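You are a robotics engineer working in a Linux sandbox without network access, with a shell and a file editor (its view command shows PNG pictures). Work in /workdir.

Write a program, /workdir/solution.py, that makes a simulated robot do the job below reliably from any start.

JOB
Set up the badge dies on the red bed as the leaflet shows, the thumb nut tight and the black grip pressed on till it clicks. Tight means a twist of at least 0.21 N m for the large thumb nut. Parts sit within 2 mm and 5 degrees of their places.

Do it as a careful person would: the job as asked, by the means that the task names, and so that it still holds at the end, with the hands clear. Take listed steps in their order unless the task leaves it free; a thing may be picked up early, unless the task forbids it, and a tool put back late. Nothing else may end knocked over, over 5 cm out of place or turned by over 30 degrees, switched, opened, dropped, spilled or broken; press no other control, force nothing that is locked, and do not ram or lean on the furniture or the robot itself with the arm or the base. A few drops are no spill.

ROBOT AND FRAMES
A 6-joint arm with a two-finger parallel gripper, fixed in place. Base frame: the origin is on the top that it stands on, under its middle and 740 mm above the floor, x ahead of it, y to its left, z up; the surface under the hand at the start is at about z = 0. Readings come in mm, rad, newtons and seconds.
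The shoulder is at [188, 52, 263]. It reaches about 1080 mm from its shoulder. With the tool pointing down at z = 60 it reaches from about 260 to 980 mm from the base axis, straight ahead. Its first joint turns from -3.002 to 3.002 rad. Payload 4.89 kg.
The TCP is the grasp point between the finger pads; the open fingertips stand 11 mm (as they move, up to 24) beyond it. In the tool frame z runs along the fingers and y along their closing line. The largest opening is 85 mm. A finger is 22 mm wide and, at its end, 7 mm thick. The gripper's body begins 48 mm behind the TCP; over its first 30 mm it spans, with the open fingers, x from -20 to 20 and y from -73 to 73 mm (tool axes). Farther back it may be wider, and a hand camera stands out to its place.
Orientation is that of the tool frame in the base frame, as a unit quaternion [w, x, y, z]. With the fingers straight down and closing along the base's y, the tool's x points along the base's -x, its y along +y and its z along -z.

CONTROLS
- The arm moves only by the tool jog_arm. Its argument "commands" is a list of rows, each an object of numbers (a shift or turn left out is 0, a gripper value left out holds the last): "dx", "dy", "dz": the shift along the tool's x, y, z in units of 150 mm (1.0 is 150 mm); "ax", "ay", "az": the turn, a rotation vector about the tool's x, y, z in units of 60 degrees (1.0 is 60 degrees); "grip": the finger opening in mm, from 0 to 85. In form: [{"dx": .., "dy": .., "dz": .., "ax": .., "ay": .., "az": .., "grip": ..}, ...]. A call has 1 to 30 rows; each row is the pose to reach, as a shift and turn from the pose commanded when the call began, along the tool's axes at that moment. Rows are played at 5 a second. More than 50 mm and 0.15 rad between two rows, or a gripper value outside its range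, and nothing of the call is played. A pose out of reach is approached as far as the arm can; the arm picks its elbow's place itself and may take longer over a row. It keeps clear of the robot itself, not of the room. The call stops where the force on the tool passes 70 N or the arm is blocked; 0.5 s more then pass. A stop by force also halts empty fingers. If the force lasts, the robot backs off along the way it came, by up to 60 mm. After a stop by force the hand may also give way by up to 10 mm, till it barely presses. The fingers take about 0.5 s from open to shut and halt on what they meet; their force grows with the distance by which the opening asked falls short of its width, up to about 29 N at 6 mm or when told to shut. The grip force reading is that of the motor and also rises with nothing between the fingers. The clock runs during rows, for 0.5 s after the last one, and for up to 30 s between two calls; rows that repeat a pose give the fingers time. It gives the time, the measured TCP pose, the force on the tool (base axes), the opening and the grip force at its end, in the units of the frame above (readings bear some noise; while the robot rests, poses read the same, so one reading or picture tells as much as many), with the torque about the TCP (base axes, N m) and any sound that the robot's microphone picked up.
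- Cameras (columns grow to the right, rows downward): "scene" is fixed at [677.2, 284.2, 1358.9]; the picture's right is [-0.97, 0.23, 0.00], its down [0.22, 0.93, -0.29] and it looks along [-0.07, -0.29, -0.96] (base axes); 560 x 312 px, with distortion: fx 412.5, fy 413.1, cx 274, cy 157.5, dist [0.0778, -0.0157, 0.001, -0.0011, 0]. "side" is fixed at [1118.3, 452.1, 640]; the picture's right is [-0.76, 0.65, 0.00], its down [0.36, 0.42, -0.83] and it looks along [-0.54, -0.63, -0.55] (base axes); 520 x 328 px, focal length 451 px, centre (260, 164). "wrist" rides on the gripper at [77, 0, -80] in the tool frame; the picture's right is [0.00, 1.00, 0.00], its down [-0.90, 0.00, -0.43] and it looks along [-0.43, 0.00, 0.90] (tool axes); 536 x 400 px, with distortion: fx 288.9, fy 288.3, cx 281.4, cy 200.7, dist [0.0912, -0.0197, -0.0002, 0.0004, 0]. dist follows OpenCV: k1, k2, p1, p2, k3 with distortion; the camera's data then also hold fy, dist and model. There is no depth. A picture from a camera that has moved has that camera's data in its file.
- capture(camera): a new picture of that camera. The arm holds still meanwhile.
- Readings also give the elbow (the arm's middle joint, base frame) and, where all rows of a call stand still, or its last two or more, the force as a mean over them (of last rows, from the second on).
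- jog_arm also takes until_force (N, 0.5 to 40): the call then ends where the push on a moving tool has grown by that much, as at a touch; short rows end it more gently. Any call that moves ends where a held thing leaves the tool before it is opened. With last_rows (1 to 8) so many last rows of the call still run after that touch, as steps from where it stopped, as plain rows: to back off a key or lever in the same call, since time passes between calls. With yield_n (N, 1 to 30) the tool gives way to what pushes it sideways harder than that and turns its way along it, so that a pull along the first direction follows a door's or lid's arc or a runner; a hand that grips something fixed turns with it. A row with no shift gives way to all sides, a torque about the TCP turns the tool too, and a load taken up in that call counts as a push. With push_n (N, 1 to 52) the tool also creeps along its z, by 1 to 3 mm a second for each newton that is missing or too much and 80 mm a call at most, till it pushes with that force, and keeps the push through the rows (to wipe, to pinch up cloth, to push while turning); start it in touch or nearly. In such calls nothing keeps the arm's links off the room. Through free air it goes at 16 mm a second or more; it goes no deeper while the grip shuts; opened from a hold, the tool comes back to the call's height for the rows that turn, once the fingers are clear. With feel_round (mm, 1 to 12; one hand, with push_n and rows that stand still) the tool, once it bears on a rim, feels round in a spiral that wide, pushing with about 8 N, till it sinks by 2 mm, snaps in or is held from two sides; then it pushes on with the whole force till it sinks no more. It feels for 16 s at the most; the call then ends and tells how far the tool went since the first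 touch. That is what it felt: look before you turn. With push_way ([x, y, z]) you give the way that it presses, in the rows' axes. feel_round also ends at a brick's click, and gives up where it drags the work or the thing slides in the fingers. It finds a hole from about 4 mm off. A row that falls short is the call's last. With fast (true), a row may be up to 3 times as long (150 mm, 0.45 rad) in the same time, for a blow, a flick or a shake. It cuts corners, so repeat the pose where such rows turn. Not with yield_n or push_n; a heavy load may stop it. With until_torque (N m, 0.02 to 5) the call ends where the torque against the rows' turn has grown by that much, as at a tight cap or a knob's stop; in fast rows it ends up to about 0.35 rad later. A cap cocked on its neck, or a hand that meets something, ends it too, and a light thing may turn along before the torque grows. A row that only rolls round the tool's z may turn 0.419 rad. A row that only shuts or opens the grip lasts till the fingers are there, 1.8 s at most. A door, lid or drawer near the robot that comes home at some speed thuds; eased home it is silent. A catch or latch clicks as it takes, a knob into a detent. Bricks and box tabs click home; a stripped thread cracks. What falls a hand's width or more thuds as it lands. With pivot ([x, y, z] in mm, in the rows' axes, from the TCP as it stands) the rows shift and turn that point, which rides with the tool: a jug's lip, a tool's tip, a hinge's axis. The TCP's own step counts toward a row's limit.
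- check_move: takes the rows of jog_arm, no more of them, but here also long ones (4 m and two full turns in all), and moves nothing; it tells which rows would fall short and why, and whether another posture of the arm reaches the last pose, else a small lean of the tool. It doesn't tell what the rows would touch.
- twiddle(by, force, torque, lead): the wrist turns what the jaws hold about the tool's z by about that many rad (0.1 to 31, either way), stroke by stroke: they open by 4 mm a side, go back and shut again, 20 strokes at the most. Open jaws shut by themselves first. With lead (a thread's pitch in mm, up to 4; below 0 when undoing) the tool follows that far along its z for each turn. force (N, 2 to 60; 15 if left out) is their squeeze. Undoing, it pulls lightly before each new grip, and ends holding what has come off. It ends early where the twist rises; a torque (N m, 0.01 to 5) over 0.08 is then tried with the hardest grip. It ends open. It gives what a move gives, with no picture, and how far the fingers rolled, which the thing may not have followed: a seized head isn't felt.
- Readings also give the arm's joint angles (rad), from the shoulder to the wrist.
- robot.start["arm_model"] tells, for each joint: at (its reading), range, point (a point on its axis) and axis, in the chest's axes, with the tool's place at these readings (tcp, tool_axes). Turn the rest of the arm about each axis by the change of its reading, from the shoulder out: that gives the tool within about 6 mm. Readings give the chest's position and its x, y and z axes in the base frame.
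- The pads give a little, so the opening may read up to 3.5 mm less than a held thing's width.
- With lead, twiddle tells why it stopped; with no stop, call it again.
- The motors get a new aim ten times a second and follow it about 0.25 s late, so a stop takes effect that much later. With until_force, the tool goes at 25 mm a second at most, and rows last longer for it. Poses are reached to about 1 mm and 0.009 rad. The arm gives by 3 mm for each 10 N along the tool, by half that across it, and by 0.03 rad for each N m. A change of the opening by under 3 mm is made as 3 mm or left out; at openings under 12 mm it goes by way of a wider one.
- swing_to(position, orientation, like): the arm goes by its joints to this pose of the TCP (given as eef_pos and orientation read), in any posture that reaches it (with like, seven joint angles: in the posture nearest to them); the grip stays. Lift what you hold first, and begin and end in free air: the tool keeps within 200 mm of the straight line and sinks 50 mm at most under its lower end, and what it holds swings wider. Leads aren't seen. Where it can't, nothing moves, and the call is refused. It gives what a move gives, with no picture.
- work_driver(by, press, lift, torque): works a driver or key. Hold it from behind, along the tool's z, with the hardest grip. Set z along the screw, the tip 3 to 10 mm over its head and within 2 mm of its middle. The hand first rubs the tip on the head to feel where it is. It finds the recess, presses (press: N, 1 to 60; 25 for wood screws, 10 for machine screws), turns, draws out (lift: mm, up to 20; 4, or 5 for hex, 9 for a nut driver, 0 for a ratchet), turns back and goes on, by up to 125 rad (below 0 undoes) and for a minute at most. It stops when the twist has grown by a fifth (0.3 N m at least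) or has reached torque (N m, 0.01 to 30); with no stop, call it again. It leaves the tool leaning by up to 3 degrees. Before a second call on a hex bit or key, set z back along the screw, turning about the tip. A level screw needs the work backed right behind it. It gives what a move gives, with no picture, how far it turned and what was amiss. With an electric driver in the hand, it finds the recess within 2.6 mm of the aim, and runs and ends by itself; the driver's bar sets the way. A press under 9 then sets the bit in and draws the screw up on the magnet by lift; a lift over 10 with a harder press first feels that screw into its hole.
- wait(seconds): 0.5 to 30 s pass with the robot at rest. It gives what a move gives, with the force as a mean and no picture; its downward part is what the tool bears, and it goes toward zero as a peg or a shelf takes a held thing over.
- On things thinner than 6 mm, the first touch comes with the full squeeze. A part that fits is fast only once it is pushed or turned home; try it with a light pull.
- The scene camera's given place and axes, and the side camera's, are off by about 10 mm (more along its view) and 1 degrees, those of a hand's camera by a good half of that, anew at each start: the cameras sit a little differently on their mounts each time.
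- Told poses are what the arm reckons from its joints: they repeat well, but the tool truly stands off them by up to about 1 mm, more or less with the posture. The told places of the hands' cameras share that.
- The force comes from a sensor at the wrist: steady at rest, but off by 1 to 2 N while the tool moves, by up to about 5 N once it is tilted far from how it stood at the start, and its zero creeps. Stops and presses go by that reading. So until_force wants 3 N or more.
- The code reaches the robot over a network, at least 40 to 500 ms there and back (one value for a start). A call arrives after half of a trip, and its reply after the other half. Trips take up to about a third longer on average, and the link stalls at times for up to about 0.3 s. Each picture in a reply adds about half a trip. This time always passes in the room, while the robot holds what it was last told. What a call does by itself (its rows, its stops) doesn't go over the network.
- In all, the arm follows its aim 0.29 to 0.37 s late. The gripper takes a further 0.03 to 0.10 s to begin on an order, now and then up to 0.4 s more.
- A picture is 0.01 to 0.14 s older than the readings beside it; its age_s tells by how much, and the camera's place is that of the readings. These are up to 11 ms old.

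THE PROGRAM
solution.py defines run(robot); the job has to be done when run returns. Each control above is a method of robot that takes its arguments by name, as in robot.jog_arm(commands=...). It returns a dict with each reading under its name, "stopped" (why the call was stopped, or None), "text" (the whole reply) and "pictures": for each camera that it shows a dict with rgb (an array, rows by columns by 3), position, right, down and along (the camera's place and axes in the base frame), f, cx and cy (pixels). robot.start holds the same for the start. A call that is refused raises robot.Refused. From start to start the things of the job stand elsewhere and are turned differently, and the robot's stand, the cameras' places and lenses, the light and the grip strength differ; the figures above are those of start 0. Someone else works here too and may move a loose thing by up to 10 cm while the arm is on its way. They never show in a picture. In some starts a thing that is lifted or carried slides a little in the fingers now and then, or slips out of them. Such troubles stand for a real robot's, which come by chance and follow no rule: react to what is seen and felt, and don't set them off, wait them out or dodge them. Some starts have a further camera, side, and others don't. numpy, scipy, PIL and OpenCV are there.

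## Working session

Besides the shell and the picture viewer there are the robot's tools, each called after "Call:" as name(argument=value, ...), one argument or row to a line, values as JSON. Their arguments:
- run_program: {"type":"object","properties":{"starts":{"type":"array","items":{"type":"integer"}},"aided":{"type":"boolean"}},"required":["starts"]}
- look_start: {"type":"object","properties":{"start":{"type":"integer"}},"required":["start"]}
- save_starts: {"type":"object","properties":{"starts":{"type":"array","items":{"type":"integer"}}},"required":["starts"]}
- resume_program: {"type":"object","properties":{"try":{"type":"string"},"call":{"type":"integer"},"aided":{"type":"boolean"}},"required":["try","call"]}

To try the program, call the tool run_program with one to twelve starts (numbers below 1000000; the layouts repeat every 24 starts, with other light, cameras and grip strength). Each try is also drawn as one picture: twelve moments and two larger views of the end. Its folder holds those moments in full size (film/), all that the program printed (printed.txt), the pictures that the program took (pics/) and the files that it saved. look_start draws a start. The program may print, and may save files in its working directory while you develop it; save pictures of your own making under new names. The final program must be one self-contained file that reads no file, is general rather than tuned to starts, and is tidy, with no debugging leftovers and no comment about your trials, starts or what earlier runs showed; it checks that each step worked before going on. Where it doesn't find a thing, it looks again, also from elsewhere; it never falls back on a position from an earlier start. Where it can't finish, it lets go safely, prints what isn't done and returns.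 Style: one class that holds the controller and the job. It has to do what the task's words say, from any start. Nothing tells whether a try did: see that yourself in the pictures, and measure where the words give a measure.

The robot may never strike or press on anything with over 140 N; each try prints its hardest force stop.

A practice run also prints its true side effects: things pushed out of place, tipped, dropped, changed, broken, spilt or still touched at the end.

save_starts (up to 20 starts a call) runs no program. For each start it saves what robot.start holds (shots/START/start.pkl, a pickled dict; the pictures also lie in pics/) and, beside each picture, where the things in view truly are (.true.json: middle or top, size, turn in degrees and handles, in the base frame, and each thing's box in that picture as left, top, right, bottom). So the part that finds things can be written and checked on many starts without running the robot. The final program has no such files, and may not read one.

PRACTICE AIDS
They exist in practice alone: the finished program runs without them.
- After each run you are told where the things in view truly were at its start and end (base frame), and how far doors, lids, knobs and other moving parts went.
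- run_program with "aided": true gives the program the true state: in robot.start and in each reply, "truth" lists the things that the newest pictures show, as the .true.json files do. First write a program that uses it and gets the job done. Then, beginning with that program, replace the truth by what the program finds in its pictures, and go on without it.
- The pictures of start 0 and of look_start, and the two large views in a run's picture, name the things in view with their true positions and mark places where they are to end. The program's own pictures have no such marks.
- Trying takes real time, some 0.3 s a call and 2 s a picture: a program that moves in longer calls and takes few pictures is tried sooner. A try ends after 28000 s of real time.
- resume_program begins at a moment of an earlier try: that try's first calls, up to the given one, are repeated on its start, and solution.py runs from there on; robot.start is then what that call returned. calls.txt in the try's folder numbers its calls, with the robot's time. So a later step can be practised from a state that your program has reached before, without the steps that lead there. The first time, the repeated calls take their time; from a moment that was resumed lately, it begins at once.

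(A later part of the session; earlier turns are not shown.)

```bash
        for force in (20, 32):
            if not self.clicked:
                self.push(force)
        self.let_go(ASSEMBLY_TOP + 8)
        if not self.clicked:
            self.set_grip(0)
            top = self.target(GRIP).place + UP * (GRIP.height + fingertip(0))
            self.settle(level_with(tool_pose(top, self.pose.yaw), self.pose))
            self.move(tool_pose(top - 4 * UP, self.pose.yaw), step=3, until_force=8)
            for force in (42, 52):
                if not self.clicked:
                    self.push(force)
            self.move(shifted(self.pose, UP * 15))
        return self.clicked

    def inspect(self, part):
        """Measures a part on the bed from two places; its pose if it is in its place, else None."""
        target = self.target(part)
        self.travel(self.facing(level(target.place, ASSEMBLY_TOP + 26), self.work_yaw), grip=85)
        views = [self.look(), self.look_from_above(part, target.place, self.work_yaw)]
        pose, share = fit_part(views, part, target, SLIDE_AND_RISE if part is GRIP else ANY_WAY)
        miss = relative(target, pose)
        log('   inspect', part.name, round(share, 2), miss.place.round(2), np.degrees(rotation_vector(miss.axes)).round(1), truth(part))  #D
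        if share > 0.42 and np.hypot(*miss.place[:2]) < 2 and abs(miss.place[2]) < 2.5 and lean_of(miss) < 0.07:
            return frame(level(pose.place, part.seat), turned(heading(pose)))
        return None

    def put_in_place(self, part):
        """Fits the held part; tells whether it is home and fast."""
        if abs(self.pose.tilt) > 0.05:
            self.set_down()
            return False
        if not self.lower(part):
            self.set_down()
            return False
        fast = self.press_home() if part is GRIP else part is not NUT or self.tighten()
        if self.held:
            self.let_go(ASSEMBLY_TOP + 15)
        pose = self.inspect(part)
        if pose is None:
            self.fallen[part.name] = self.target(part).place
            return False
        if not fast:
            raise RuntimeError(f"the {part.name} is in place but not fast")
        self.fitted[part.name] = pose
        return True

    def recover(self):
        """Gets the hand clear after a move was cut short, and notes a part that has slipped out."""
        if self.held and self.gap < 6:
            self.fallen[self.held.part.name] = self.tool.place
            self.held = None
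        self.move(shifted(self.pose, UP * 30))
        if self.held:
            self.set_down()

    def fit(self, part):
        log(part.name)  #D
        troubled = False
        for _ in range(14):
            try:
                if troubled:
                    troubled = False
                    self.recover()
                if part.name in self.fallen:
                    self.rescue(part)
                elif self.pick_up(part) and self.put_in_place(part):
                    return
            except InterruptedError as stop:
                log('   INTERRUPTED', stop)  #D
                troubled = True
        raise RuntimeError(f"the {part.name} could not be fitted")

    def run(self):
        self.get_bearings()
        for part in PARTS:
            self.fit(part)
            if part is NUT:
                self.fitted[PLATE.name] = self.inspect(PLATE) or self.fitted[PLATE.name]
        self.travel(shifted(self.pose, UP * 40))


def run(robot):
    BadgeDieSetter(robot).run()
E
python3 - <<'E'
s=open('/workdir/dev/p2_geom.py').read()
s=s.replace('''def between(a''','''def level_with(pose, other):
    """A tool pose, raised or lowered to the height of another."""
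    return shifted(pose, UP * (other.place[2] - pose.place[2]))


def between(a''')
open('/workdir/dev/p2_geom.py','w').write(s)
s=open('/workdir/dev/dbg.py').read()
s=s.replace("""SPY=Spy(robot); j=BadgeDieSetter(SPY)""","""SPY=Spy(robot); j=JOB(SPY)""").replace("def run(robot):","JOB=BadgeDieSetter\ndef run(robot):")
s=s.replace("    finally: log(","    except RuntimeError as e: log('FAILED',e); print('FAILED',e)\n    finally: log(")
s=s.replace("                    if s.n==10: pickle.dump(j.overview,open('overview.pk','wb')) if False else None\n","")
s=s.replace("o.get('stopped'),o['eef_pos']","(o.get('stopped') or '').split(';')[0],o['eef_pos']")
open('/workdir/dev/dbg.py','w').write(s)
E
cat > drop.py <<'E'
class Dropper(BadgeDieSetter):
    def put_in_place(s, part):
        if not hasattr(s,'rng'): s.rng=np.random.default_rng(int(abs(s.bed.place[0]*100))); s.dropped=set()
        if part.name in s.dropped or abs(s.pose.tilt)>0.05: return super().put_in_place(part)
        s.dropped.add(part.name); t=s.target(part)
        home=s.pose_for(t.place,heading(t)); side=np.sign(to_local(s.bed,s.pose.place)[1])
        off=s.rng.uniform(5,60)
        s.travel(shifted(home,UP*(65-part.seat)+side*off*s.bed.axes[:,1]))
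        log('   DROP',round(off))
        s.set_grip(s.gap+14); s.fallen[part.name]=s.tool.place; s.held=None
        raise InterruptedError('dropped')
JOB=Dropper
E
cat > show.sh <<'E'
#!/bin/bash
# show.sh run-prefix : compact logs
for d in /workdir/runs/$1*; do echo "== $d"; grep -v -E "$2" $d/log.txt | cut -c1-190 | sed 's/the commanded pose is now the measured one//; s/the twist at the wrist rose to the torque asked for/tight/'; done
E
chmod +x show.sh; ./build.sh drop.py; python3 -m pyflakes ../solution.py 2>&1 | head
```

```text
python3.13: No module named pyflakes
```

Call:
run_program(
  starts=[3],
  aided=true,
)

```text
start 3: the program ran to its end; ended at 568 s after 245 calls; force stops 1, the hardest at 72 N; side effects: none; picture: runs/016_start3/film.png
truly, at the start (base frame, mm): die plate middle [396.0, -382.0, 12.0], turned -9.0 degrees; nylon collar middle [826.0, -368.0, 6.0], turned -46.0 degrees; flat die middle [493.0, -135.0, 13.0], turned 20.0 degrees; blue die ring middle [607.0, -367.0, 8.0], turned 32.0 degrees; cupped die middle [762.0, -174.0, 13.0], turned -47.0 degrees; green die ring middle [358.0, -171.0, 8.0], turned 59.0 degrees; large thumb nut middle [773.0, -295.0, 8.0], turned 137.0 degrees; plate grip middle [322.0, -310.0, 13.0], turned 124.0 degrees; leaflet middle [558.0, -566.0, 133.0], turned 179.0 degrees
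truly, at the end (base frame, mm): die plate middle [618.0, -51.0, 12.0], turned 175.0 degrees; nylon collar middle [826.0, -368.0, 6.0], turned -46.0 degrees; flat die middle [493.0, -135.0, 13.0], turned 20.0 degrees; blue die ring middle [602.0, -391.0, 8.0], turned 24.0 degrees; cupped die middle [762.0, -174.0, 13.0], turned -47.0 degrees; green die ring middle [358.0, -171.0, 8.0], turned 59.0 degrees; large thumb nut middle [773.0, -295.0, 8.0], turned 137.0 degrees; plate grip middle [322.0, -310.0, 13.0], turned 124.0 degrees; leaflet middle [579.0, -608.0, 133.0], turned 169.0 degrees; glitter jar middle [1093.0, -657.0, 28.0], turned 147.0 degrees
FAILED the plate fell where the fingers cannot take it
```

```bash
cd /workdir/dev; ./show.sh 016 '^   (stock|grasp 0|gripped|twiddle None|hover share (1|0.[7-9]))'
```

```text
== /workdir/runs/016_start3
plate
   DROP 19
   INTERRUPTED dropped
   fallen spot 0.89 [ 443.4 -337.2   22. ] T[522, -338, 12] y-179 t0
   fallen fit -0.73 [ 469.9 -391.7  -49.5] 49 T[522, -338, 12] y-179 t0
   fallen spot 0.89 [ 596.4 -334.2   34. ] T[522, -338, 12] y-179 t0
   fallen fit -0.68 [ 586.9 -289.2  -49.5] 50 T[522, -338, 12] y-179 t0
   fallen spot 0.9 [ 596.95469038 -333.0695037    34.        ] T[522, -338, 12] y-179 t0
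   fallen fit -0.53 [ 550.  -372.1  -49.5] 51 T[522, -338, 12] y-179 t0
   fallen spot 0.97 [ 622.77833194 -336.90855455   46.        ] T[522, -338, 12] y-179 t0
   fallen spot 0.04 [ 400.13104882 -263.23045285   10.        ] T[522, -338, 12] y-179 t0
   fallen spot 0.9 [ 441.61336116 -340.46350087   22.        ] T[522, -338, 12] y-179 t0
   fallen fit 0.69 [ 498.6 -338.5   13.5] 19 T[522, -338, 12] y-179 t0
   rescue 3.2 -0.12 60.0 [ 500. -338.   26.]
   rescue grip 45.9
   set down 0.0 [594. -48.   0.] -0.13 0.0
   fallen spot 0.89 [536.95469038 -45.0695037   10.        ] T[618, -51, 12] y175 t0
   fallen fit -0.6 [ 549.5 -102.6  -48.5] 47 T[618, -51, 12] y175 t0
   fallen spot 0.9 [539.95469038 -45.0695037   22.        ] T[618, -51, 12] y175 t0
   fallen fit -0.66 [542.  -97.1 -48.5] 49 T[618, -51, 12] y175 t0
   fallen spot 0.89 [686.95469038 -72.0695037   34.        ] T[618, -51, 12] y175 t0
   fallen fit -0.72 [ 691.5 -114.6  -46.5] 50 T[618, -51, 12] y175 t0
   fallen spot 0.97 [712.77833194 -81.90855455  46.        ] T[618, -51, 12] y175 t0
   fallen fit -0.68 [ 698.8 -113.4  -48.5] 54 T[618, -51, 12] y175 t0
   fallen spot 0.04 [ 403.13104882 -266.23045285   10.        ] T[618, -51, 12] y175 t0
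   fallen spot 0.21 [ 594.61336116 -388.46350087   58.        ] T[618, -51, 12] y175 t0
   fallen spot 0.45 [ 833.43700271 -695.30255171   58.        ] T[618, -51, 12] y175 t0
   fallen spot 0.56 [ -25.2102804  -639.62445002   58.        ] T[618, -51, 12] y175 t0
   [180] jog_arm [] stopped in row 13: the force on the tool passed its limit at 72 N (the readings are from after the stop) [48.2, -604.5, 271.7] 84.8
   INTERRUPTED stopped in row 13: the force on the tool passed its limit at 72 N (the readings are from after the stop); 
   fallen spot 0.89 [539.95469038 -45.0695037   22.        ] T[618, -51, 12] y175 t0
   fallen fit -0.85 [543.  -97.6 -49.5] 46 T[618, -51, 12] y175 t0
   fallen spot 0.9 [539.95469038 -45.0695037   22.        ] T[618, -51, 12] y175 t0
   fallen fit -0.65 [537.5 -91.6 -49. ] 48 T[618, -51, 12] y175 t0
   fallen spot 0.89 [533.95469038 -57.0695037   34.        ] T[618, -51, 12] y175 t0
   fallen spot 0.97 [709.77833194 -81.90855455  46.        ] T[618, -51, 12] y175 t0
   fallen fit -0.74 [720.8 -92.9 -48. ] 45 T[618, -51, 12] y175 t0
   fallen spot 0.04 [ 403.13104882 -266.23045285   10.        ] T[618, -51, 12] y175 t0
   fallen spot 0.22 [ 594.61336116 -388.46350087   58.        ] T[618, -51, 12] y175 t0
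   fallen spot 0.62 [ 791.43700271 -632.30255171   10.        ] T[618, -51, 12] y175 t0
   fallen fit 0.52 [ 794.4 -680.3   70. ] 38 T[618, -51, 12] y175 t0
   rescue 119.2 -0.62 60.0 [ 792. -673.   80.]
FAILED the plate fell where the fingers cannot take it
calls 245 pictures 93 cpu 28 time 568.3
```

```bash
cd /workdir/dev && ls -la && cat build.sh && cat show.sh && wc -l p*.py && cat p1_head.py p2_geom.py
```

```text
total 25620
drwxr-xr-x 2 agent agent    4096 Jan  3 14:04 .
drwxr-xr-x 7 agent agent    4096 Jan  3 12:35 ..
-rw-r--r-- 1 agent agent 1656299 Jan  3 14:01 a.png
-rw-r--r-- 1 agent agent   73497 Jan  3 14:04 all.py
-rw-r--r-- 1 agent agent 2448579 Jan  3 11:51 b.png
-rw-r--r-- 1 agent agent    1582 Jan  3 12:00 ba.py
-rw-r--r-- 1 agent agent    3740 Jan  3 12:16 base.py
-rwxr-xr-x 1 agent agent     299 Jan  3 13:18 build.sh
-rw-r--r-- 1 agent agent  848116 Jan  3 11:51 c.png
-rw-r--r-- 1 agent agent    1664 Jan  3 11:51 chk.py
-rw-r--r-- 1 agent agent    1367 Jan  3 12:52 collect.py
-rw-r--r-- 1 agent agent   71772 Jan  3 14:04 core.py
-rw-r--r-- 1 agent agent    2397 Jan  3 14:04 dbg.py
-rw-r--r-- 1 agent agent     677 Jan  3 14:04 drop.py
-rw-r--r-- 1 agent agent     176 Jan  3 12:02 fix0.npy
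-rw-r--r-- 1 agent agent    2721 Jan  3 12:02 geo.py
-rw-r--r-- 1 agent agent     797 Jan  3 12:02 geo0.pkl
-rw-r--r-- 1 agent agent    1367 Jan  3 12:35 lay.py
-rw-r--r-- 1 agent agent    1403 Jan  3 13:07 lib.py
-rw-r--r-- 1 agent agent 3279475 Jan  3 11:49 m_scene0.png
-rw-r--r-- 1 agent agent 3082011 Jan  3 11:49 m_scene1.png
-rw-r--r-- 1 agent agent 3467894 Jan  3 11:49 m_side0.png
-rw-r--r-- 1 agent agent 3380000 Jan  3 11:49 m_side1.png
-rw-r--r-- 1 agent agent 3816075 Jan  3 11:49 m_wrist0.png
-rw-r--r-- 1 agent agent 3886332 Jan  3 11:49 m_wrist1.png
-rw-r--r-- 1 agent agent    4637 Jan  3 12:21 mech.py
-rw-r--r-- 1 agent agent    1174 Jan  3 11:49 mont.py
-rw-r--r-- 1 agent agent    4551 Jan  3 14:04 p1_head.py
-rw-r--r-- 1 agent agent    5854 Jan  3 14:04 p2_geom.py
-rw-r--r-- 1 agent agent   22478 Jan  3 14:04 p3_view.py
-rw-r--r-- 1 agent agent   17829 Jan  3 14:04 p4_motion.py
-rw-r--r-- 1 agent agent   22785 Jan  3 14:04 p5_job.py
-rw-r--r-- 1 agent agent     788 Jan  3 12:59 r.py
-rwxr-xr-x 1 agent agent     257 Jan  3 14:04 show.sh
-rw-r--r-- 1 agent agent     454 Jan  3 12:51 t1.py
-rw-r--r-- 1 agent agent    1267 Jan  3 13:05 t2.py
-rw-r--r-- 1 agent agent     625 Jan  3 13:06 t3.py
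-rw-r--r-- 1 agent agent    1840 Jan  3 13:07 t4.py
-rw-r--r-- 1 agent agent    1883 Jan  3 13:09 t5.py
-rw-r--r-- 1 agent agent     513 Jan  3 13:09 t6.py
-rw-r--r-- 1 agent agent    2427 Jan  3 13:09 t7.py
-rw-r--r-- 1 agent agent    1974 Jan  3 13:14 t8.py
-rw-r--r-- 1 agent agent    3185 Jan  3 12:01 vis.py
-rw-r--r-- 1 agent agent     756 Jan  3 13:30 x1.py
#!/bin/bash
cd /workdir/dev
cat p1_head.py p2_geom.py p3_view.py p4_motion.py p5_job.py > all.py
grep -v '#D$' all.py > core.py
if [ "$1" = final ]; then cp core.py ../solution.py; else cat all.py dbg.py $1 > ../solution.py; fi
python3 -c "import ast;ast.parse(open('/workdir/solution.py').read())"
#!/bin/bash
# show.sh run-prefix : compact logs
for d in /workdir/runs/$1*; do echo "== $d"; grep -v -E "$2" $d/log.txt | cut -c1-190 | sed 's/the commanded pose is now the measured one//; s/the twist at the wrist rose to the torque asked for/tight/'; done
   84 p1_head.py
  168 p2_geom.py
  437 p3_view.py
  346 p4_motion.py
  428 p5_job.py
 1463 total
"""Sets up the badge dies on the red bed, step by step as the leaflet shows.

Lengths are in mm and angles in rad. The hand camera is calibrated on the bed's outline; each part
is found by its colour and outline, measured again in the fingers, fitted by feel and then checked.
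"""
from types import SimpleNamespace as Record

import cv2
import numpy as np
from scipy.optimize import least_squares
from scipy.spatial.transform import Rotation

UP = np.array([0.0, 0.0, 1.0])

# The arm: link lengths, and the sideways offset of the wrist from the first joint.
UPPER_ARM, FOREARM, WRIST_LINK, HAND, WRIST_OFFSET = 425.0, 392.0, 100.0, 242.0, 134.0
SPAN_LIMITS = (175.0, 800.0)
ROLL_LIMIT = 2.95
CAMERA_PLACE = np.array([77.0, 0.0, -80.0])
SURVEY_HEIGHT = 325.0
BACK_LEAN_LIMIT = 100.0

# The robot's stand: the middle and size of its foot, and the place and radius of its post.
STAND_MIDDLE, STAND_SIZE = (25.0, -38.0, 0.0), (300.0, 355.0, 105.0)
POST_PLACE, POST_RADIUS = (-70.0, -175.0, 0.0), 30.0

# The bed. Its frame has the origin under the stud and x toward the grip's end.
BED_LENGTH, BED_WIDTH, BED_TOP, BED_FILLET, BED_MIDDLE = 224.0, 83.6, 16.0, 2.0, 12.2
STUD_TOP = np.array([0.0, 0.0, 45.5])
PIN_TOP = np.array([27.0, 12.0, 25.5])
ASSEMBLY_TOP = 55.0

# The leaflet: its width, how far back its top edge leans, its height and the depth of its stand.
LEAFLET_WIDTH, LEAFLET_LEAN, LEAFLET_HEIGHT, LEAFLET_DEPTH = 424.0, 134.0, 265.0, 195.0


# The plate, in its own frame: the origin under its middle, x toward the grip's end.
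PLATE_LENGTH, PLATE_WIDTH, PLATE_TOP = 212.0, 46.0, 12.0
PLATE_HOLES = [(-14.0, 0.0, 4.3), (13.0, 12.0, 3.37)]
PLATE_PEGS = [-78.0, 50.0, 94.0]

# The parts. width: the opening that holds it; hang: how far its foot is under the TCP when held;
# station: its place along the plate; seat and entry: its foot's height when home and where it
# first meets its stud, peg or die; face: a flat patch of its colour (inner and outer radius,
# height); body: its convex pieces; rims and hull: what shows as edges or makes up its outline.
# Shapes are given as circles (radius, height).
PLATE = Record(name="plate", colour="grey", radius=23.0, height=24.0, width=46.1, hang=25.0,
               station=0.0, seat=16.0, entry=45.5, bore=0.0)
COLLAR = Record(name="nylon collar", colour="white", radius=11.0, height=11.0, width=21.7,
                hang=26.5, station=-14.0, seat=28.0, entry=45.5, face=(5.5, 10.5, 11.0), bore=4.4,
                body=[[(11.0, 0.0), (11.0, 11.0)]], rims=[(11.0, 11.0), (4.4, 11.0)], hull=[])
NUT = Record(name="thumb nut", colour="gold", radius=15.0, height=15.0, width=29.4, hang=27.0,
             station=-14.0, seat=39.0, entry=45.5, face=(5.0, 14.0, 15.0), bore=4.2,
             body=[[(14.75, 0.0), (14.75, 15.0)]], rims=[(14.75, 15.0), (4.2, 15.0)], hull=[])
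DIE = dict(radius=23.0, height=26.0, width=34.6, hang=31.0, seat=28.0, entry=38.0,
           face=(0.0, 21.0, 9.0), bore=0.0, rims=[(16.0, 26.0)],
           body=[[(23.0, 0.0), (23.0, 6.0)], [(17.4, 6.0), (17.4, 24.0), (16.0, 26.0)]])
FLAT_DIE = Record(name="flat die", colour="grey", station=-78.0,
                  hull=[(23.1, 5.8), (16.0, 26.0)], **DIE)
CUPPED_DIE = Record(name="cupped die", colour="gold", station=50.0,
                    hull=[(23.4, 2.7), (16.0, 26.0)], **DIE)
RING = dict(radius=24.0, height=16.0, width=47.5, hang=25.0, seat=34.0, entry=54.0,
            face=(18.5, 23.5, 16.0), bore=18.2, body=[[(23.8, 0.0), (23.8, 16.0)]],
            rims=[(23.6, 16.0), (18.2, 16.0)], hull=[])
BLUE_RING = Record(name="blue ring", colour="blue", station=-78.0, **RING)
GREEN_RING = Record(name="green ring", colour="green", station=50.0, **RING)
GRIP = Record(name="black grip", colour="black", radius=11.0, height=26.0, width=21.8, hang=31.0,
              station=94.0, seat=28.0, entry=40.0, face=(0.0, 10.5, 13.0), bore=0.0, rims=[],
              body=[[(10.7, 0.0), (10.5, 21.0), (7.0, 24.6), (2.0, 26.0)]],
              hull=[(10.8, 0.0), (10.0, 21.6)])
PARTS = [PLATE, COLLAR, NUT, FLAT_DIE, CUPPED_DIE, BLUE_RING, GREEN_RING, GRIP]
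LOOKALIKES = {"gold": ["gold"], "grey": ["grey", "white"], "white": ["grey"],
              "black": ["grey", "blue", "green"], "blue": [], "green": []}

# How far a fit may move a part: shifts along and turns about the part's own axes.
SLIDE = (5, 5, 0, 0, 0, 0.05)
SLIDE_AND_RISE = (5, 5, 3, 0, 0, 0.05)
ANY_WAY = (5, 5, 5, 0.2, 0.2, 0.05)

WORK_AREA = (560.0, 380.0)
TILT_LIMITS = (-1.0, 0.5)
HOVER = 32.0
CARRY_HEIGHT = 36.0
NUT_TORQUE, NUT_PITCH = 0.3, 1.25

def turned(angle):
    """The rotation by an angle about the vertical."""
    c, s = np.cos(angle), np.sin(angle)
    return np.array([[c, -s, 0.0], [s, c, 0.0], [0.0, 0.0, 1.0]])


def rotation(vector):
    return Rotation.from_rotvec(vector).as_matrix()


def rotation_vector(matrix):
    return Rotation.from_matrix(matrix).as_rotvec()


def wrapped(angle):
    return (angle + np.pi) % (2 * np.pi) - np.pi


def unit(vectors):
    return vectors / (np.linalg.norm(vectors, axis=-1, keepdims=True) + 1e-12)


def level(point, z=0.0):
    return np.array([point[0], point[1], z], float)


def apart(a, b):
    """The horizontal distance between two points."""
    return float(np.hypot(a[0] - b[0], a[1] - b[1]))


def frame(place, axes=None):
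    return Record(place=np.array(place, float), axes=np.eye(3) if axes is None else axes)


def to_world(pose, points):
    return np.asarray(points, float) @ pose.axes.T + pose.place


def to_local(pose, points):
    return (np.asarray(points, float) - pose.place) @ pose.axes


def relative(base, pose):
    return frame(to_local(base, pose.place), base.axes.T @ pose.axes)


def absolute(base, pose):
    return frame(to_world(base, pose.place), base.axes @ pose.axes)


def heading(pose):
    return float(np.arctan2(pose.axes[1, 0], pose.axes[0, 0]))


def tool_pose(place, yaw, tilt=0.0):
    """Fingers down, the camera's side toward yaw, the fingers then tilted away from that side."""
    axes = turned(yaw) @ np.diag([1.0, -1.0, -1.0]) @ rotation([0.0, -tilt, 0.0])
    return Record(place=np.array(place, float), axes=axes, yaw=yaw, tilt=tilt)


def shifted(pose, shift):
    return tool_pose(pose.place + shift, pose.yaw, pose.tilt)


def level_with(pose, other):
    """A tool pose, raised or lowered to the height of another."""
    return shifted(pose, UP * (other.place[2] - pose.place[2]))


def between(a, b, share):
    return tool_pose(a.place + (b.place - a.place) * share, a.yaw + (b.yaw - a.yaw) * share,
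                     a.tilt + (b.tilt - a.tilt) * share)


def in_steps(a, b, step, turn_step=0.135):
    """Evenly spaced tool poses after a, up to and with b."""
    count = max(np.linalg.norm(b.place - a.place) / step,
                np.hypot(b.yaw - a.yaw, b.tilt - a.tilt) / turn_step, 1)
    count = int(np.ceil(count))
    return [between(a, b, (i + 1) / count) for i in range(count)]


def fingertip(gap):
    """How far the fingertips stand beyond the TCP at this opening."""
    return float(np.interp(gap, [0, 22, 30, 46, 60, 85], [24.4, 24.1, 23.7, 21.7, 19.2, 11.0]))


def hand_spheres(gap):
    """Spheres (x, y, z, radius; tool frame) that cover the fingers, the gripper and its camera."""
    tip, half = fingertip(gap), gap / 2
    side = [(x, half + 3.5, tip - 3.5, 4.5) for x in (-7, 0, 7)]
    side += [(x, half + 6, tip - 20, 8) for x in (-5, 5)]
    side += [(0, half + 13, tip - 42, 15), (0, min(half + 14, 50), -55, 25)]
    middle = [(0, 0, z, 45) for z in (-95, -140, -190)] + [(77, 0, -90, 35)]
    return np.array(side + [(x, -y, z, r) for x, y, z, r in side] + middle, float)


def block(pose, length, width, top, radius=0.0):
    """An upright obstacle: a rectangle, grown by a radius."""
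    return Record(pose=pose, half=np.array([length, width]) / 2, top=top, radius=radius)


def distance_across(obstacle, points):
    outside = np.maximum(np.abs(to_local(obstacle.pose, points)[..., :2]) - obstacle.half, 0)
    return np.linalg.norm(outside, axis=-1) - obstacle.radius


def distance_to_block(obstacle, points):
    across = np.maximum(distance_across(obstacle, points), 0)
    return np.hypot(across, np.maximum(points[..., 2] - obstacle.top, 0))


def distance_to_leaflet(leaflet, points):
    """The leaflet's frame lies in the middle of its foot, with y toward its back."""
    local = to_local(leaflet, points)
    section, face = local[:, 1:], np.array([LEAFLET_LEAN, LEAFLET_HEIGHT])
    nearest = np.clip(section @ face / (face @ face), 0, 1)[:, None] * face
    gap = np.linalg.norm(section - nearest, axis=1)
    behind = section[:, 0] * LEAFLET_HEIGHT > section[:, 1] * LEAFLET_LEAN
    gap[behind & (section[:, 1] < LEAFLET_HEIGHT)] = 0
    return np.hypot(gap, np.maximum(np.abs(local[:, 0]) - LEAFLET_WIDTH / 2, 0))



def circle(radius, z, count=24):
    angles = np.linspace(0, 2 * np.pi, count, endpoint=False)
    return np.column_stack([radius * np.cos(angles), radius * np.sin(angles), np.full(count, z)])


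def pieces_of(part):
    """A part's convex pieces, each as points in the part's frame."""
    if part is PLATE:
        return [lattice(PLATE_LENGTH, PLATE_WIDTH, PLATE_TOP, (9, 2, 2))]
    return [np.vstack([circle(*ring) for ring in piece]) for piece in part.body]


def body_of(part, pose):
    return to_world(pose, np.vstack(pieces_of(part)))


def middle_of(part, pose):
    return to_world(pose, UP * (PLATE_TOP if part is PLATE else part.height) / 2)


def lean_of(pose):
    """The angle between a frame's z and the vertical."""
    return float(np.arccos(np.clip(pose.axes[2, 2], -1, 1)))


def footprint(part, pose):
    if part is PLATE:
        return block(pose, PLATE_LENGTH, PLATE_WIDTH, pose.place[2] + part.height)
    return block(pose, 0, 0, pose.place[2] + part.height, part.radius)


def lattice(length, width, height, counts=(15, 15, 15)):
    """Points that fill a box, which stands on the origin."""
    x, y, z = np.meshgrid(*[np.linspace(-0.5, 0.5, count) for count in counts])
    return np.column_stack([x.ravel() * length, y.ravel() * width, (z.ravel() + 0.5) * height])


def leaflet_points(leaflet):
    """Points that fill the leaflet and its stand."""
    x, y, z = (lattice(LEAFLET_WIDTH, 1, 1) + [0, 0.5, 0]).T
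    return to_world(leaflet, np.column_stack([x, y * (1 - z) * LEAFLET_DEPTH + z * LEAFLET_LEAN,
                                              z * LEAFLET_HEIGHT]))
```

```bash
cd /workdir/dev && cat p3_view.py
```

```text
def make_view(picture, mount=np.zeros(6)):
    """A picture with its camera's pose and lens, and its colours relative to the wooden top."""
    u, _, v = np.linalg.svd(np.column_stack([picture[k] for k in ("right", "down", "along")]))
    rgb = np.asarray(picture["rgb"], np.float32)
    view = Record(told=frame(picture["position"], u @ v), rgb=rgb,
                  focal=np.array([picture["f"], picture.get("fy", picture["f"])]),
                  centre=np.array([picture["cx"], picture["cy"]]),
                  dist=np.array(picture.get("dist", np.zeros(5)), float),
                  clear=np.ones(rgb.shape[:2], np.float32))
    logs = np.log(cv2.GaussianBlur(rgb, (0, 0), 0.6) + 8)
    tones = np.dstack([logs[..., 0] - logs[..., 1], logs[..., 2] - logs[..., 1], logs[..., 1]])
    red, blue, light = tones.transpose(2, 0, 1)
    wooden = (red > 0.05) & (red < 0.5) & (blue < -0.2) & (blue > -0.8) & (light > 4.2)
    wood = np.median(tones[wooden] if wooden.mean() > 0.02 else tones.reshape(-1, 3), axis=0)
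    view.tones = tones - wood
    # Edges are sought in an image that plays down mere shadows on the wood.
    relative = rgb / np.exp(wood[2] + np.float32([wood[0], 0, wood[1]]))
    view.ink = relative @ np.float32([[10, 70, -25], [10, -70, -25], [10, 0, 50]])
    remount(view, mount)
    return view


def remount(view, mount):
    """Corrects the told camera pose by a shift and a turn in the camera's own axes."""
    view.place = to_world(view.told, mount[:3])
    view.axes = view.told.axes @ rotation(mount[3:])


def project(view, points):
    """The pixels of points; those far outside the field of view come out off the picture."""
    local = to_local(view, points)
    depth = np.maximum(local[..., 2], 1e-3)
    x, y = np.clip(local[..., 0] / depth, -1.6, 1.6), np.clip(local[..., 1] / depth, -1.6, 1.6)
    k1, k2, p1, p2, k3 = view.dist
    r = x * x + y * y
    gain = 1 + r * (k1 + r * (k2 + r * k3))
    bent = [x * gain + 2 * p1 * x * y + p2 * (r + 2 * x * x),
            y * gain + 2 * p2 * x * y + p1 * (r + 2 * y * y)]
    return np.stack(bent, -1) * view.focal + view.centre


def sample(image, pixels, interpolation=cv2.INTER_LINEAR):
    """An image's values at a 2-D array of pixels, zero off the picture."""
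    pixels = pixels.astype(np.float32)
    return cv2.remap(image, pixels[..., 0], pixels[..., 1], interpolation)


def mask_hand(view, tool, gap):
    """Marks what the fingers and their links hide in a picture of the hand camera."""
    tip, half = fingertip(gap), gap / 2
    stations = [(11.5, half - 0.3, half + 8, tip + 0.5), (12.5, half - 0.3, half + 15, tip - 20),
                (14, half - 0.3, half + 24, tip - 39), (21, 0.6 * half, 75, -45)]
    for side in (-1, 1):
        for pair in zip(stations, stations[1:]):
            corners = [(sx * x, side * y, z) for x, inner, outer, z in pair
                       for sx in (-1, 1) for y in (inner, outer)]
            pixels = project(view, to_world(tool, corners))
            cv2.fillConvexPoly(view.clear, cv2.convexHull(np.int32(np.round(pixels))), 0)
    view.clear[:3] = view.clear[-3:] = view.clear[:, :3] = view.clear[:, -3:] = 0


def mask_solid(view, points):
    """Marks what a convex solid, given by points that fill it, hides in a picture."""
    ahead = points[to_local(view, points)[:, 2] > 5]
    if len(ahead) > 2:
        cv2.fillConvexPoly(view.clear, cv2.convexHull(np.int32(project(view, ahead))), 0)


def ramp(values, low, high):
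    """Rises from 0 at low to 1 at high, whichever of the two is greater."""
    return np.clip((values - low) / (high - low), 0, 1).astype(np.float32)


def colour_match(view, colour):
    """How well each pixel matches a named colour, from 0 to 1."""
    red, blue, light = view.tones.transpose(2, 0, 1)
    if colour == "red":
        return ramp(red + blue, 0.3, 0.55) * ramp(red, -0.05, 0.1)
    if colour == "blue":
        return ramp(blue, 0.5, 0.7) * ramp(red, -0.25, -0.4)
    if colour == "green":
        return ramp(red, -0.3, -0.5) * ramp(blue, 0.3, 0.1)
    if colour == "gold":
        glare = ramp(view.rgb[..., 1], 215, 240) * ramp(light, 0.3, 0.45) * ramp(blue, 0.35, 0.25)
        return np.maximum(ramp(blue, -0.15, -0.35) * ramp(red, -0.45, -0.3), glare)
    if colour == "black":
        return ramp(light, -0.3, -0.7) * ramp(blue, 0.05, 0.2) * ramp(abs(red + 0.2), 0.35, 0.2)
    neutral = ramp(blue, 0.1, 0.25) * ramp(red, 0.0, -0.1)
    if colour == "white":
        return neutral * ramp(light, -0.1, 0.15)
    if colour == "grey":
        return neutral * ramp(light, -1.1, -0.7) * ramp(red, -0.55, -0.4)
    return ramp(abs(red), 0.2, 0.1) * ramp(abs(blue), 0.3, 0.18)


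def grid_around(centre, reach, cell):
    """A level grid of points about a centre: rows along y, columns along x."""
    ticks = np.arange(-round(reach / cell), round(reach / cell) + 1) * cell
    x, y = np.meshgrid(ticks, ticks)
    return np.dstack([x, y, 0 * x]) + centre


def level_shifts(reach):
    return grid_around(np.zeros(3), reach, 0.6).reshape(-1, 3)


def seen_from_above(views, colour, grid):
    """The views' mean colour match on a grid, and where any of them sees the grid."""
    total, weight = 0.0, 0.0
    for view in views:
        pixels = project(view, grid)
        clear = sample(view.clear, pixels)
        total = total + clear * sample(colour_match(view, colour), pixels)
        weight = weight + clear
    return total / (weight + 1e-6), np.minimum(weight, 1)


def best_patch(image, grid, inside, around, angles, allowed=True):
    """Where a rectangle holds a colour and the rest of a larger one lacks it: (score, pose).

    The rectangles are given as (half length, least y, greatest y) in the pose's frame.
    """
    cell = grid[0, 1, 0] - grid[0, 0, 0]
    spots = grid_around(np.zeros(3), np.hypot(around[0], np.abs(around[1:]).max()) + cell, cell)
    best = (-1.0, None)
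    for angle in angles:
        x, y, _ = (spots @ turned(angle)).transpose(2, 0, 1)
        inner, outer = (ramp(np.minimum(half - abs(x), np.minimum(y - low, high - y)),
                             -cell / 2, cell / 2) for half, low, high in (inside, around))
        kernel = inner / inner.sum() - (outer - inner) / (outer - inner).sum()
        scores = cv2.filter2D(image, -1, kernel, borderType=cv2.BORDER_CONSTANT) * allowed
        index = np.unravel_index(scores.argmax(), scores.shape)
        if scores[index] > best[0]:
            best = (float(scores[index]), frame(grid[index], turned(angle)))
    return best


def edge_profiles(view, image, points, tangents, reach):
    """An image's slope across a projected outline, at offsets of up to reach pixels."""
    pixels = project(view, points)
    along = unit(project(view, points + 0.3 * tangents) - pixels)
    normals = np.column_stack([-along[:, 1], along[:, 0]])
    offsets = np.arange(-reach - 0.75, reach + 0.76, 0.25)
    lines = pixels[:, None] + offsets[None, :, None] * normals[:, None]
    values = sum(sample(image, lines + k * along[:, None], cv2.INTER_CUBIC) for k in (-0.8, 0, 0.8))
    values = values.reshape(*lines.shape[:2], -1) / 3
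    clear = sample(view.clear, lines)[:, 2:-2] > 0.99
    return Record(pixels=pixels, normals=normals, offsets=offsets[2:-2], clear=clear,
                  slopes=(values[:, 4:] - values[:, :-4]) * clear[..., None])


def nearest_edges(profiles, strength, reach):
    """The strongest nearby peak of each profile: its pixel and its strength."""
    peaks = np.zeros_like(strength)
    middle = strength[:, 1:-1]
    peaks[:, 1:-1] = middle * ((middle >= strength[:, 2:]) & (middle >= strength[:, :-2])
                               & profiles.clear[:, 2:] & profiles.clear[:, :-2])
    index = (peaks * np.exp(-0.5 * (profiles.offsets / reach) ** 2)).argmax(1)
    rows, index = np.arange(len(index)), np.clip(index, 1, strength.shape[1] - 2)
    before, at, after = (strength[rows, index + k] for k in (-1, 0, 1))
    fine = np.clip(0.5 * (after - before) / (2 * at - before - after + 1e-6), -1, 1)
    offsets = profiles.offsets[index] + 0.25 * fine
    return profiles.pixels + offsets[:, None] * profiles.normals, peaks[rows, index]


def rectangle_edges(length, width, z, skip=0.0):
    """Points and outward normals along a rectangle, without the middle of its short sides."""
    long = np.arange(-length / 2 + 5, length / 2 - 4, 4.0)
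    short = np.linspace(-width / 2 + 4, width / 2 - 4, 25)
    short = short[abs(short) >= skip]
    points, normals = [], []
    for side in (-1, 1):
        points += [(x, side * width / 2, z) for x in long]
        points += [(side * length / 2, y, z) for y in short]
        normals += [(0, side, 0)] * len(long) + [(side, 0, 0)] * len(short)
    return np.array(points, float), np.array(normals, float)


def bed_outline(view, middle):
    """The bed's rounded top edges as a camera sees them, and which of them face away from it."""
    points, normals = rectangle_edges(BED_LENGTH - 2 * BED_FILLET, BED_WIDTH - 2 * BED_FILLET,
                                      BED_TOP - BED_FILLET, skip=15)
    points, normals = to_world(middle, points), normals @ middle.axes.T
    tangents, rays = np.cross(UP, normals), points - view.place
    grazing = unit(np.cross(rays, tangents))
    return points + BED_FILLET * grazing, tangents, (rays * normals).sum(1) > 0


def fit_bed_and_mount(views, middle):
    """Fits the bed's pose and the hand camera's offset on its mount to several views at once."""
    def apply(values):
        for view in views:
            remount(view, values[:6])
        return frame(level(values[6:8]), turned(values[8]))

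    def misses(values):
        bed = apply(values)
        parts = [((project(view, bed_outline(view, bed)[0][used]) - pixels) * normals).sum(1)
                 for view, (used, pixels, normals) in zip(views, edges)]
        return np.concatenate(parts + [values[:6] / [8, 8, 8, 0.02, 0.02, 0.02]])

    values = np.r_[np.zeros(6), middle.place[:2], heading(middle)]
    for reach in (36, 20, 8, 4, 2):
        bed, edges = apply(values), []
        for view in views:
            points, tangents, far = bed_outline(view, bed)
            image = (view.rgb @ np.float32([1, -1.5, 0.4]) if reach < 10
                     else 80 * colour_match(view, "red"))
            profiles = edge_profiles(view, image, points, tangents, reach)
            pixels, strength = nearest_edges(profiles, -profiles.slopes[..., 0], reach)
            used = far & (strength > 6)
            edges.append((used, pixels[used], profiles.normals[used]))
        fit = least_squares(misses, values, loss="cauchy", f_scale=reach / 5, x_scale="jac",
                            max_nfev=20)
        values = fit.x
    agreeing = np.count_nonzero(abs(fit.fun) < 0.6) / len(views)
    return apply(values), values[:6], agreeing



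def part_outline(view, part, pose):
    """Points and tangents, in a part's frame, of those of its edges that a camera can see."""
    def rim(x, y, z, radius):
        outward = circle(1.0, 0.0, int(16 + 2 * radius))
        return radius * outward + (x, y, z), np.cross(UP, outward)

    if part is PLATE:
        points, normals = rectangle_edges(PLATE_LENGTH, PLATE_WIDTH, PLATE_TOP)
        pieces = [(points, np.cross(UP, normals))]
        pieces += [rim(x, y, PLATE_TOP, radius) for x, y, radius in PLATE_HOLES]
    else:
        pieces = [rim(0, 0, z, radius) for radius, z in part.rims]
        if part.hull:
            points, tangents = map(np.vstack, zip(*[rim(0, 0, z, r) for r, z in part.hull]))
            pixels = np.float32(project(view, to_world(pose, points)))
            outer = cv2.convexHull(pixels, returnPoints=False)[:, 0]
            pieces.append((points[outer], tangents[outer]))
    return tuple(map(np.vstack, zip(*pieces)))


def best_shift(view, part, pose, shifts):
    """The shift of a pose that puts most of a part's outline on edges: (score, pose)."""
    points, tangents = part_outline(view, part, pose)
    pixels = project(view, to_world(pose, points))
    along = unit(project(view, to_world(pose, points + 0.3 * tangents)) - pixels)
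    across = np.column_stack([-along[:, 1], along[:, 0]])
    pixels = project(view, to_world(pose, points)[None] + shifts[:, None])
    steps = np.linalg.norm(sample(view.ink, pixels + across) - sample(view.ink, pixels - across), axis=2)
    clear = sample(view.clear, pixels + 2 * across) * sample(view.clear, pixels - 2 * across)
    scores = (clear * steps / (steps + 12) + 0.3 * (1 - clear)).mean(1)
    return float(scores.max()), frame(pose.place + shifts[scores.argmax()], pose.axes)


def fit_part(views, part, pose, freedom, reaches=(3, 2, 1.5)):
    """Fits a part's edges to the views: its pose, and the share of its edges that were found.

    The freedom tells how far the pose may shift and turn in its own axes.
    """
    freedom = np.array(freedom, float) * [1, 1, 1, 1, 1, part is PLATE]
    free, middle = freedom > 0, UP * part.height / 2

    def moved(values):
        change = np.zeros(6)
        change[free] = values * freedom[free]
        axes = pose.axes @ rotation(change[3:])
        return frame(to_world(pose, middle + change[:3]) - axes @ middle, axes)

    def misses(values):
        trial = moved(values)
        return np.concatenate([((project(view, to_world(trial, points)) - pixels) * normals).sum(1)
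                               for view, points, pixels, normals in edges] + [0.5 * values])

    values = np.zeros(free.sum())
    for reach in reaches:
        trial, edges, expected = moved(values), [], 0
        for view in views:
            points, tangents = part_outline(view, part, trial)
            profiles = edge_profiles(view, view.ink, to_world(trial, points),
                                     tangents @ trial.axes.T, reach)
            pixels, strength = nearest_edges(profiles, np.linalg.norm(profiles.slopes, axis=2), reach)
            used = strength > 2.5
            expected += np.count_nonzero(profiles.clear.all(1))
            edges.append((view, points[used], pixels[used], profiles.normals[used]))
        fit = least_squares(misses, values, loss="cauchy", f_scale=reach / 3, max_nfev=15)
        values = fit.x
    found = np.count_nonzero(abs(fit.fun[:-len(values)]) < 0.8)
    return moved(values), found / max(expected, 20)


def spot_round_part(view, part, grid):
    """A score for each grid point: a round part's colour is there, and not around it."""
    inner, outer, height = part.face
    cell, match = grid[0, 1, 0] - grid[0, 0, 0], colour_match(view, part.colour)
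    top, foot = (project(view, grid + UP * z) for z in (height, 0.0))
    clear, on_face = sample(view.clear, top), sample(match, top)
    column = np.minimum(on_face, sample(match, foot))
    if part.hull:
        column = np.minimum(column, sample(match, project(view, grid + UP * part.height)))
    radii = np.linalg.norm(grid_around(np.zeros(3), part.radius + 12, cell), axis=2)

    def mean_within(image, low, high):
        kernel = ramp(np.minimum(radii - low + cell * (low == 0), high - radii), -cell / 2, cell / 2)
        seen, total = (cv2.filter2D(layer, -1, kernel / kernel.sum(), borderType=cv2.BORDER_CONSTANT)
                       for layer in (clear, clear * image))
        return total / (seen + 1e-3), seen

    inside, seen = mean_within(on_face, inner, outer)
    around, _ = mean_within(column, part.radius + 1.5, part.radius + 8)
    hollow = mean_within(column, 0, inner - 2)[0] if inner else 0
    return (inside - 1.5 * around - 0.3 * hollow) * ramp(seen, 0.5, 0.9)


def ground_in_view(view):
    """A grid on the table that covers the nearer part of a picture."""
    height = view.place[2]
    ahead = level(view.axes[:, 2]) * min(height / max(-view.axes[2, 2], 0.3), 400)
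    return grid_around(level(view.place) + ahead, min(1.15 * height, 450), np.clip(height / 190, 1, 2))


def round_candidates(view, part, grid, allowed):
    """The likeliest places of a round part in a view, as (score, part, pose)."""
    scores, found = spot_round_part(view, part, grid) * allowed, []
    for _ in range(3):
        index = np.unravel_index(scores.argmax(), scores.shape)
        if scores[index] < 0.35:
            break
        _, pose = best_shift(view, part, frame(grid[index]), level_shifts(7))
        pose, share = fit_part([view], part, pose, SLIDE)
        found.append((float(scores[index] * share), part, pose))
        scores = scores * (np.linalg.norm(grid - grid[index], axis=2) > 1.2 * part.radius)
    return found


def plate_candidates(views, grid, allowed):
    """The likeliest place of the plate in the views, as (score, part, pose)."""
    grid = grid[::2, ::2] + UP * PLATE_TOP
    grey, seen = seen_from_above(views, "grey", grid)
    half = np.array([PLATE_LENGTH, -PLATE_WIDTH, PLATE_WIDTH]) / 2
    score, pose = best_patch(grey + 0.35 * (1 - seen), grid, half, half + [12, -12, 12],
                             np.radians(np.arange(0, 180, 3)), allowed[::2, ::2])
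    if score < 0.45:
        return []
    pose, _ = fit_part(views, PLATE, frame(level(pose.place), pose.axes), SLIDE, (10, 5, 3))
    view = max(views, key=lambda view: sample(view.clear, project(
        view, to_world(pose, lattice(PLATE_LENGTH, PLATE_WIDTH, 0))[None])).sum())
    shifts = np.arange(-40, 40, 0.5)[:, None] * pose.axes[:, 0]
    _, pose = max((best_shift(view, PLATE, frame(pose.place, pose.axes @ turned(turn)), shifts)
                   for turn in (0, np.pi)), key=lambda option: option[0])
    pose, share = fit_part(views, PLATE, pose, SLIDE)
    return [(1.0 + score * share, PLATE, pose)] if share > 0.45 else []


def without_overlaps(candidates, least):
    """The best candidate for each part, no two of them in one place."""
    chosen = {}
    for score, part, pose in sorted(candidates, key=lambda candidate: -candidate[0]):
        free = all(distance_across(footprint(other, place), pose.place) > 0.6 * part.radius
                   for _, other, place in chosen.values())
        if score > least and part.name not in chosen and free:
            chosen[part.name] = (score, part, pose)
    return list(chosen.values())


def evidence_of(view, part, others):
    """For each pixel: 1 where it shows a part's colour, -1 where it shows the table or the bed."""
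    match = colour_match(view, part.colour)
    backdrop = np.maximum(colour_match(view, "wood"), colour_match(view, "red"))
    evidence = (match - (1 - match) * (0.3 + 0.7 * backdrop)) * view.clear
    for other, pose in others:
        if other.colour in LOOKALIKES[part.colour]:
            hidden = Record(**{**vars(view), "clear": np.ones_like(view.clear)})
            mask_solid(hidden, body_of(other, pose))
            evidence = np.where(cv2.erode(hidden.clear, np.ones((5, 5))) > 0, evidence,
                                np.minimum(evidence, 0))
    return np.float32(evidence)


def spot_fallen(views, evidence, part, centre, reach):
    """The point near a centre where the views agree best on a patch of a part's colour."""
    grid, best = grid_around(level(centre), reach, 3), (0.0, None)
    span = np.linalg.norm(grid_around(np.zeros(3), 2 * part.radius, 3), axis=2)
    inner, outer = span <= part.radius, (span > 1.4 * part.radius) & (span <= 2 * part.radius)
    kernel = np.float32(inner / inner.sum() - 0.5 * outer / outer.sum())
    for height in (10, 22, 34, 46, 58):
        patches = [cv2.filter2D(sample(np.maximum(image, 0), project(view, grid + UP * height)), -1, kernel)
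                   for view, image in zip(views, evidence)]
        scores = np.mean(patches, axis=0) - 0.3 * np.std(patches, axis=0)
        if scores.max() > best[0]:
            best = (float(scores.max()), grid.reshape(-1, 3)[scores.argmax()] + UP * height)
    return best


def fit_fallen(views, evidence, part, middle):
    """The pose, at any lean, whose silhouettes cover a part's colour best: (score, pose)."""
    pieces = pieces_of(part)
    bores = [circle(part.bore, z) for z in (0, part.height)] if part.bore > 10 else []
    points = np.vstack(pieces + bores) - middle_of(part, frame(np.zeros(3)))
    ends = np.cumsum([len(piece) for piece in pieces + bores])[:-1]

    def rated(place, axes):
        world, total, area = points @ axes.T + place, 0.0, 0.0
        for view, image in zip(views, evidence):
            pixels = np.clip(project(view, world), 0, np.array(image.shape[::-1]) - 1)
            low, high = np.int32(pixels.min(0)), np.int32(pixels.max(0)) + 1
            window = image[low[1]:high[1], low[0]:high[0]]
            shapes = [cv2.fillConvexPoly(np.zeros(window.shape, np.uint8), cv2.convexHull(group), 1, 8, 4)
                      for group in np.split(np.int32((pixels - low) * 16), ends)]
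            shape = shapes[0] | shapes[len(pieces) - 1]
            if bores:
                shape &= ~(shapes[-1] & shapes[-2])
            scale = (np.linalg.norm(middle - view.place) / view.focal[0]) ** 2
            total, area = total + scale * window[shape > 0].sum(), area + scale * shape.sum()
        sunk = max(0.0, -1 - world[:, 2].min())
        return Record(value=total * (1 - 0.03 * sunk), share=total / (area + 1), place=place, axes=axes)

    def climb(best, shift, turn):
        for _ in range(8):
            start = best
            for step in np.vstack([np.eye(3), -np.eye(3)]):
                best = max(best, rated(best.place + shift * step, best.axes), key=lambda r: r.value)
                if turn and (part is PLATE or not step[2]):
                    trial = rated(best.place, best.axes @ rotation(turn * step))
                    best = max(best, trial, key=lambda r: r.value)
            if best is start:
                break
        return best

    leans = [0.0] if part is PLATE else np.radians(np.arange(0, 91 if part.bore else 181, 30))
    trials = [rated(middle, turned(azimuth) @ rotation([0, lean, 0])) for lean in leans
              for azimuth in np.linspace(0, 2 * np.pi, 24 if part is PLATE else int(1 + 11.5 * np.sin(lean)), endpoint=False)]
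    for keep, shift, turn in ((60, 4, 0), (16, 2, 0.2), (6, 1, 0.1), (3, 0.5, 0.04)):
        trials = [climb(trial, shift, turn * (0.3 if part is PLATE else 1))
                  for trial in sorted(trials, key=lambda r: -r.value)[:keep]]
    best = max(trials, key=lambda r: r.value)
    axes = best.axes @ np.diag([1, -1, -1]) if part.bore and best.axes[2, 2] < 0 else best.axes
    return best.share, frame(best.place - middle_of(part, frame(np.zeros(3), axes)), axes)
```

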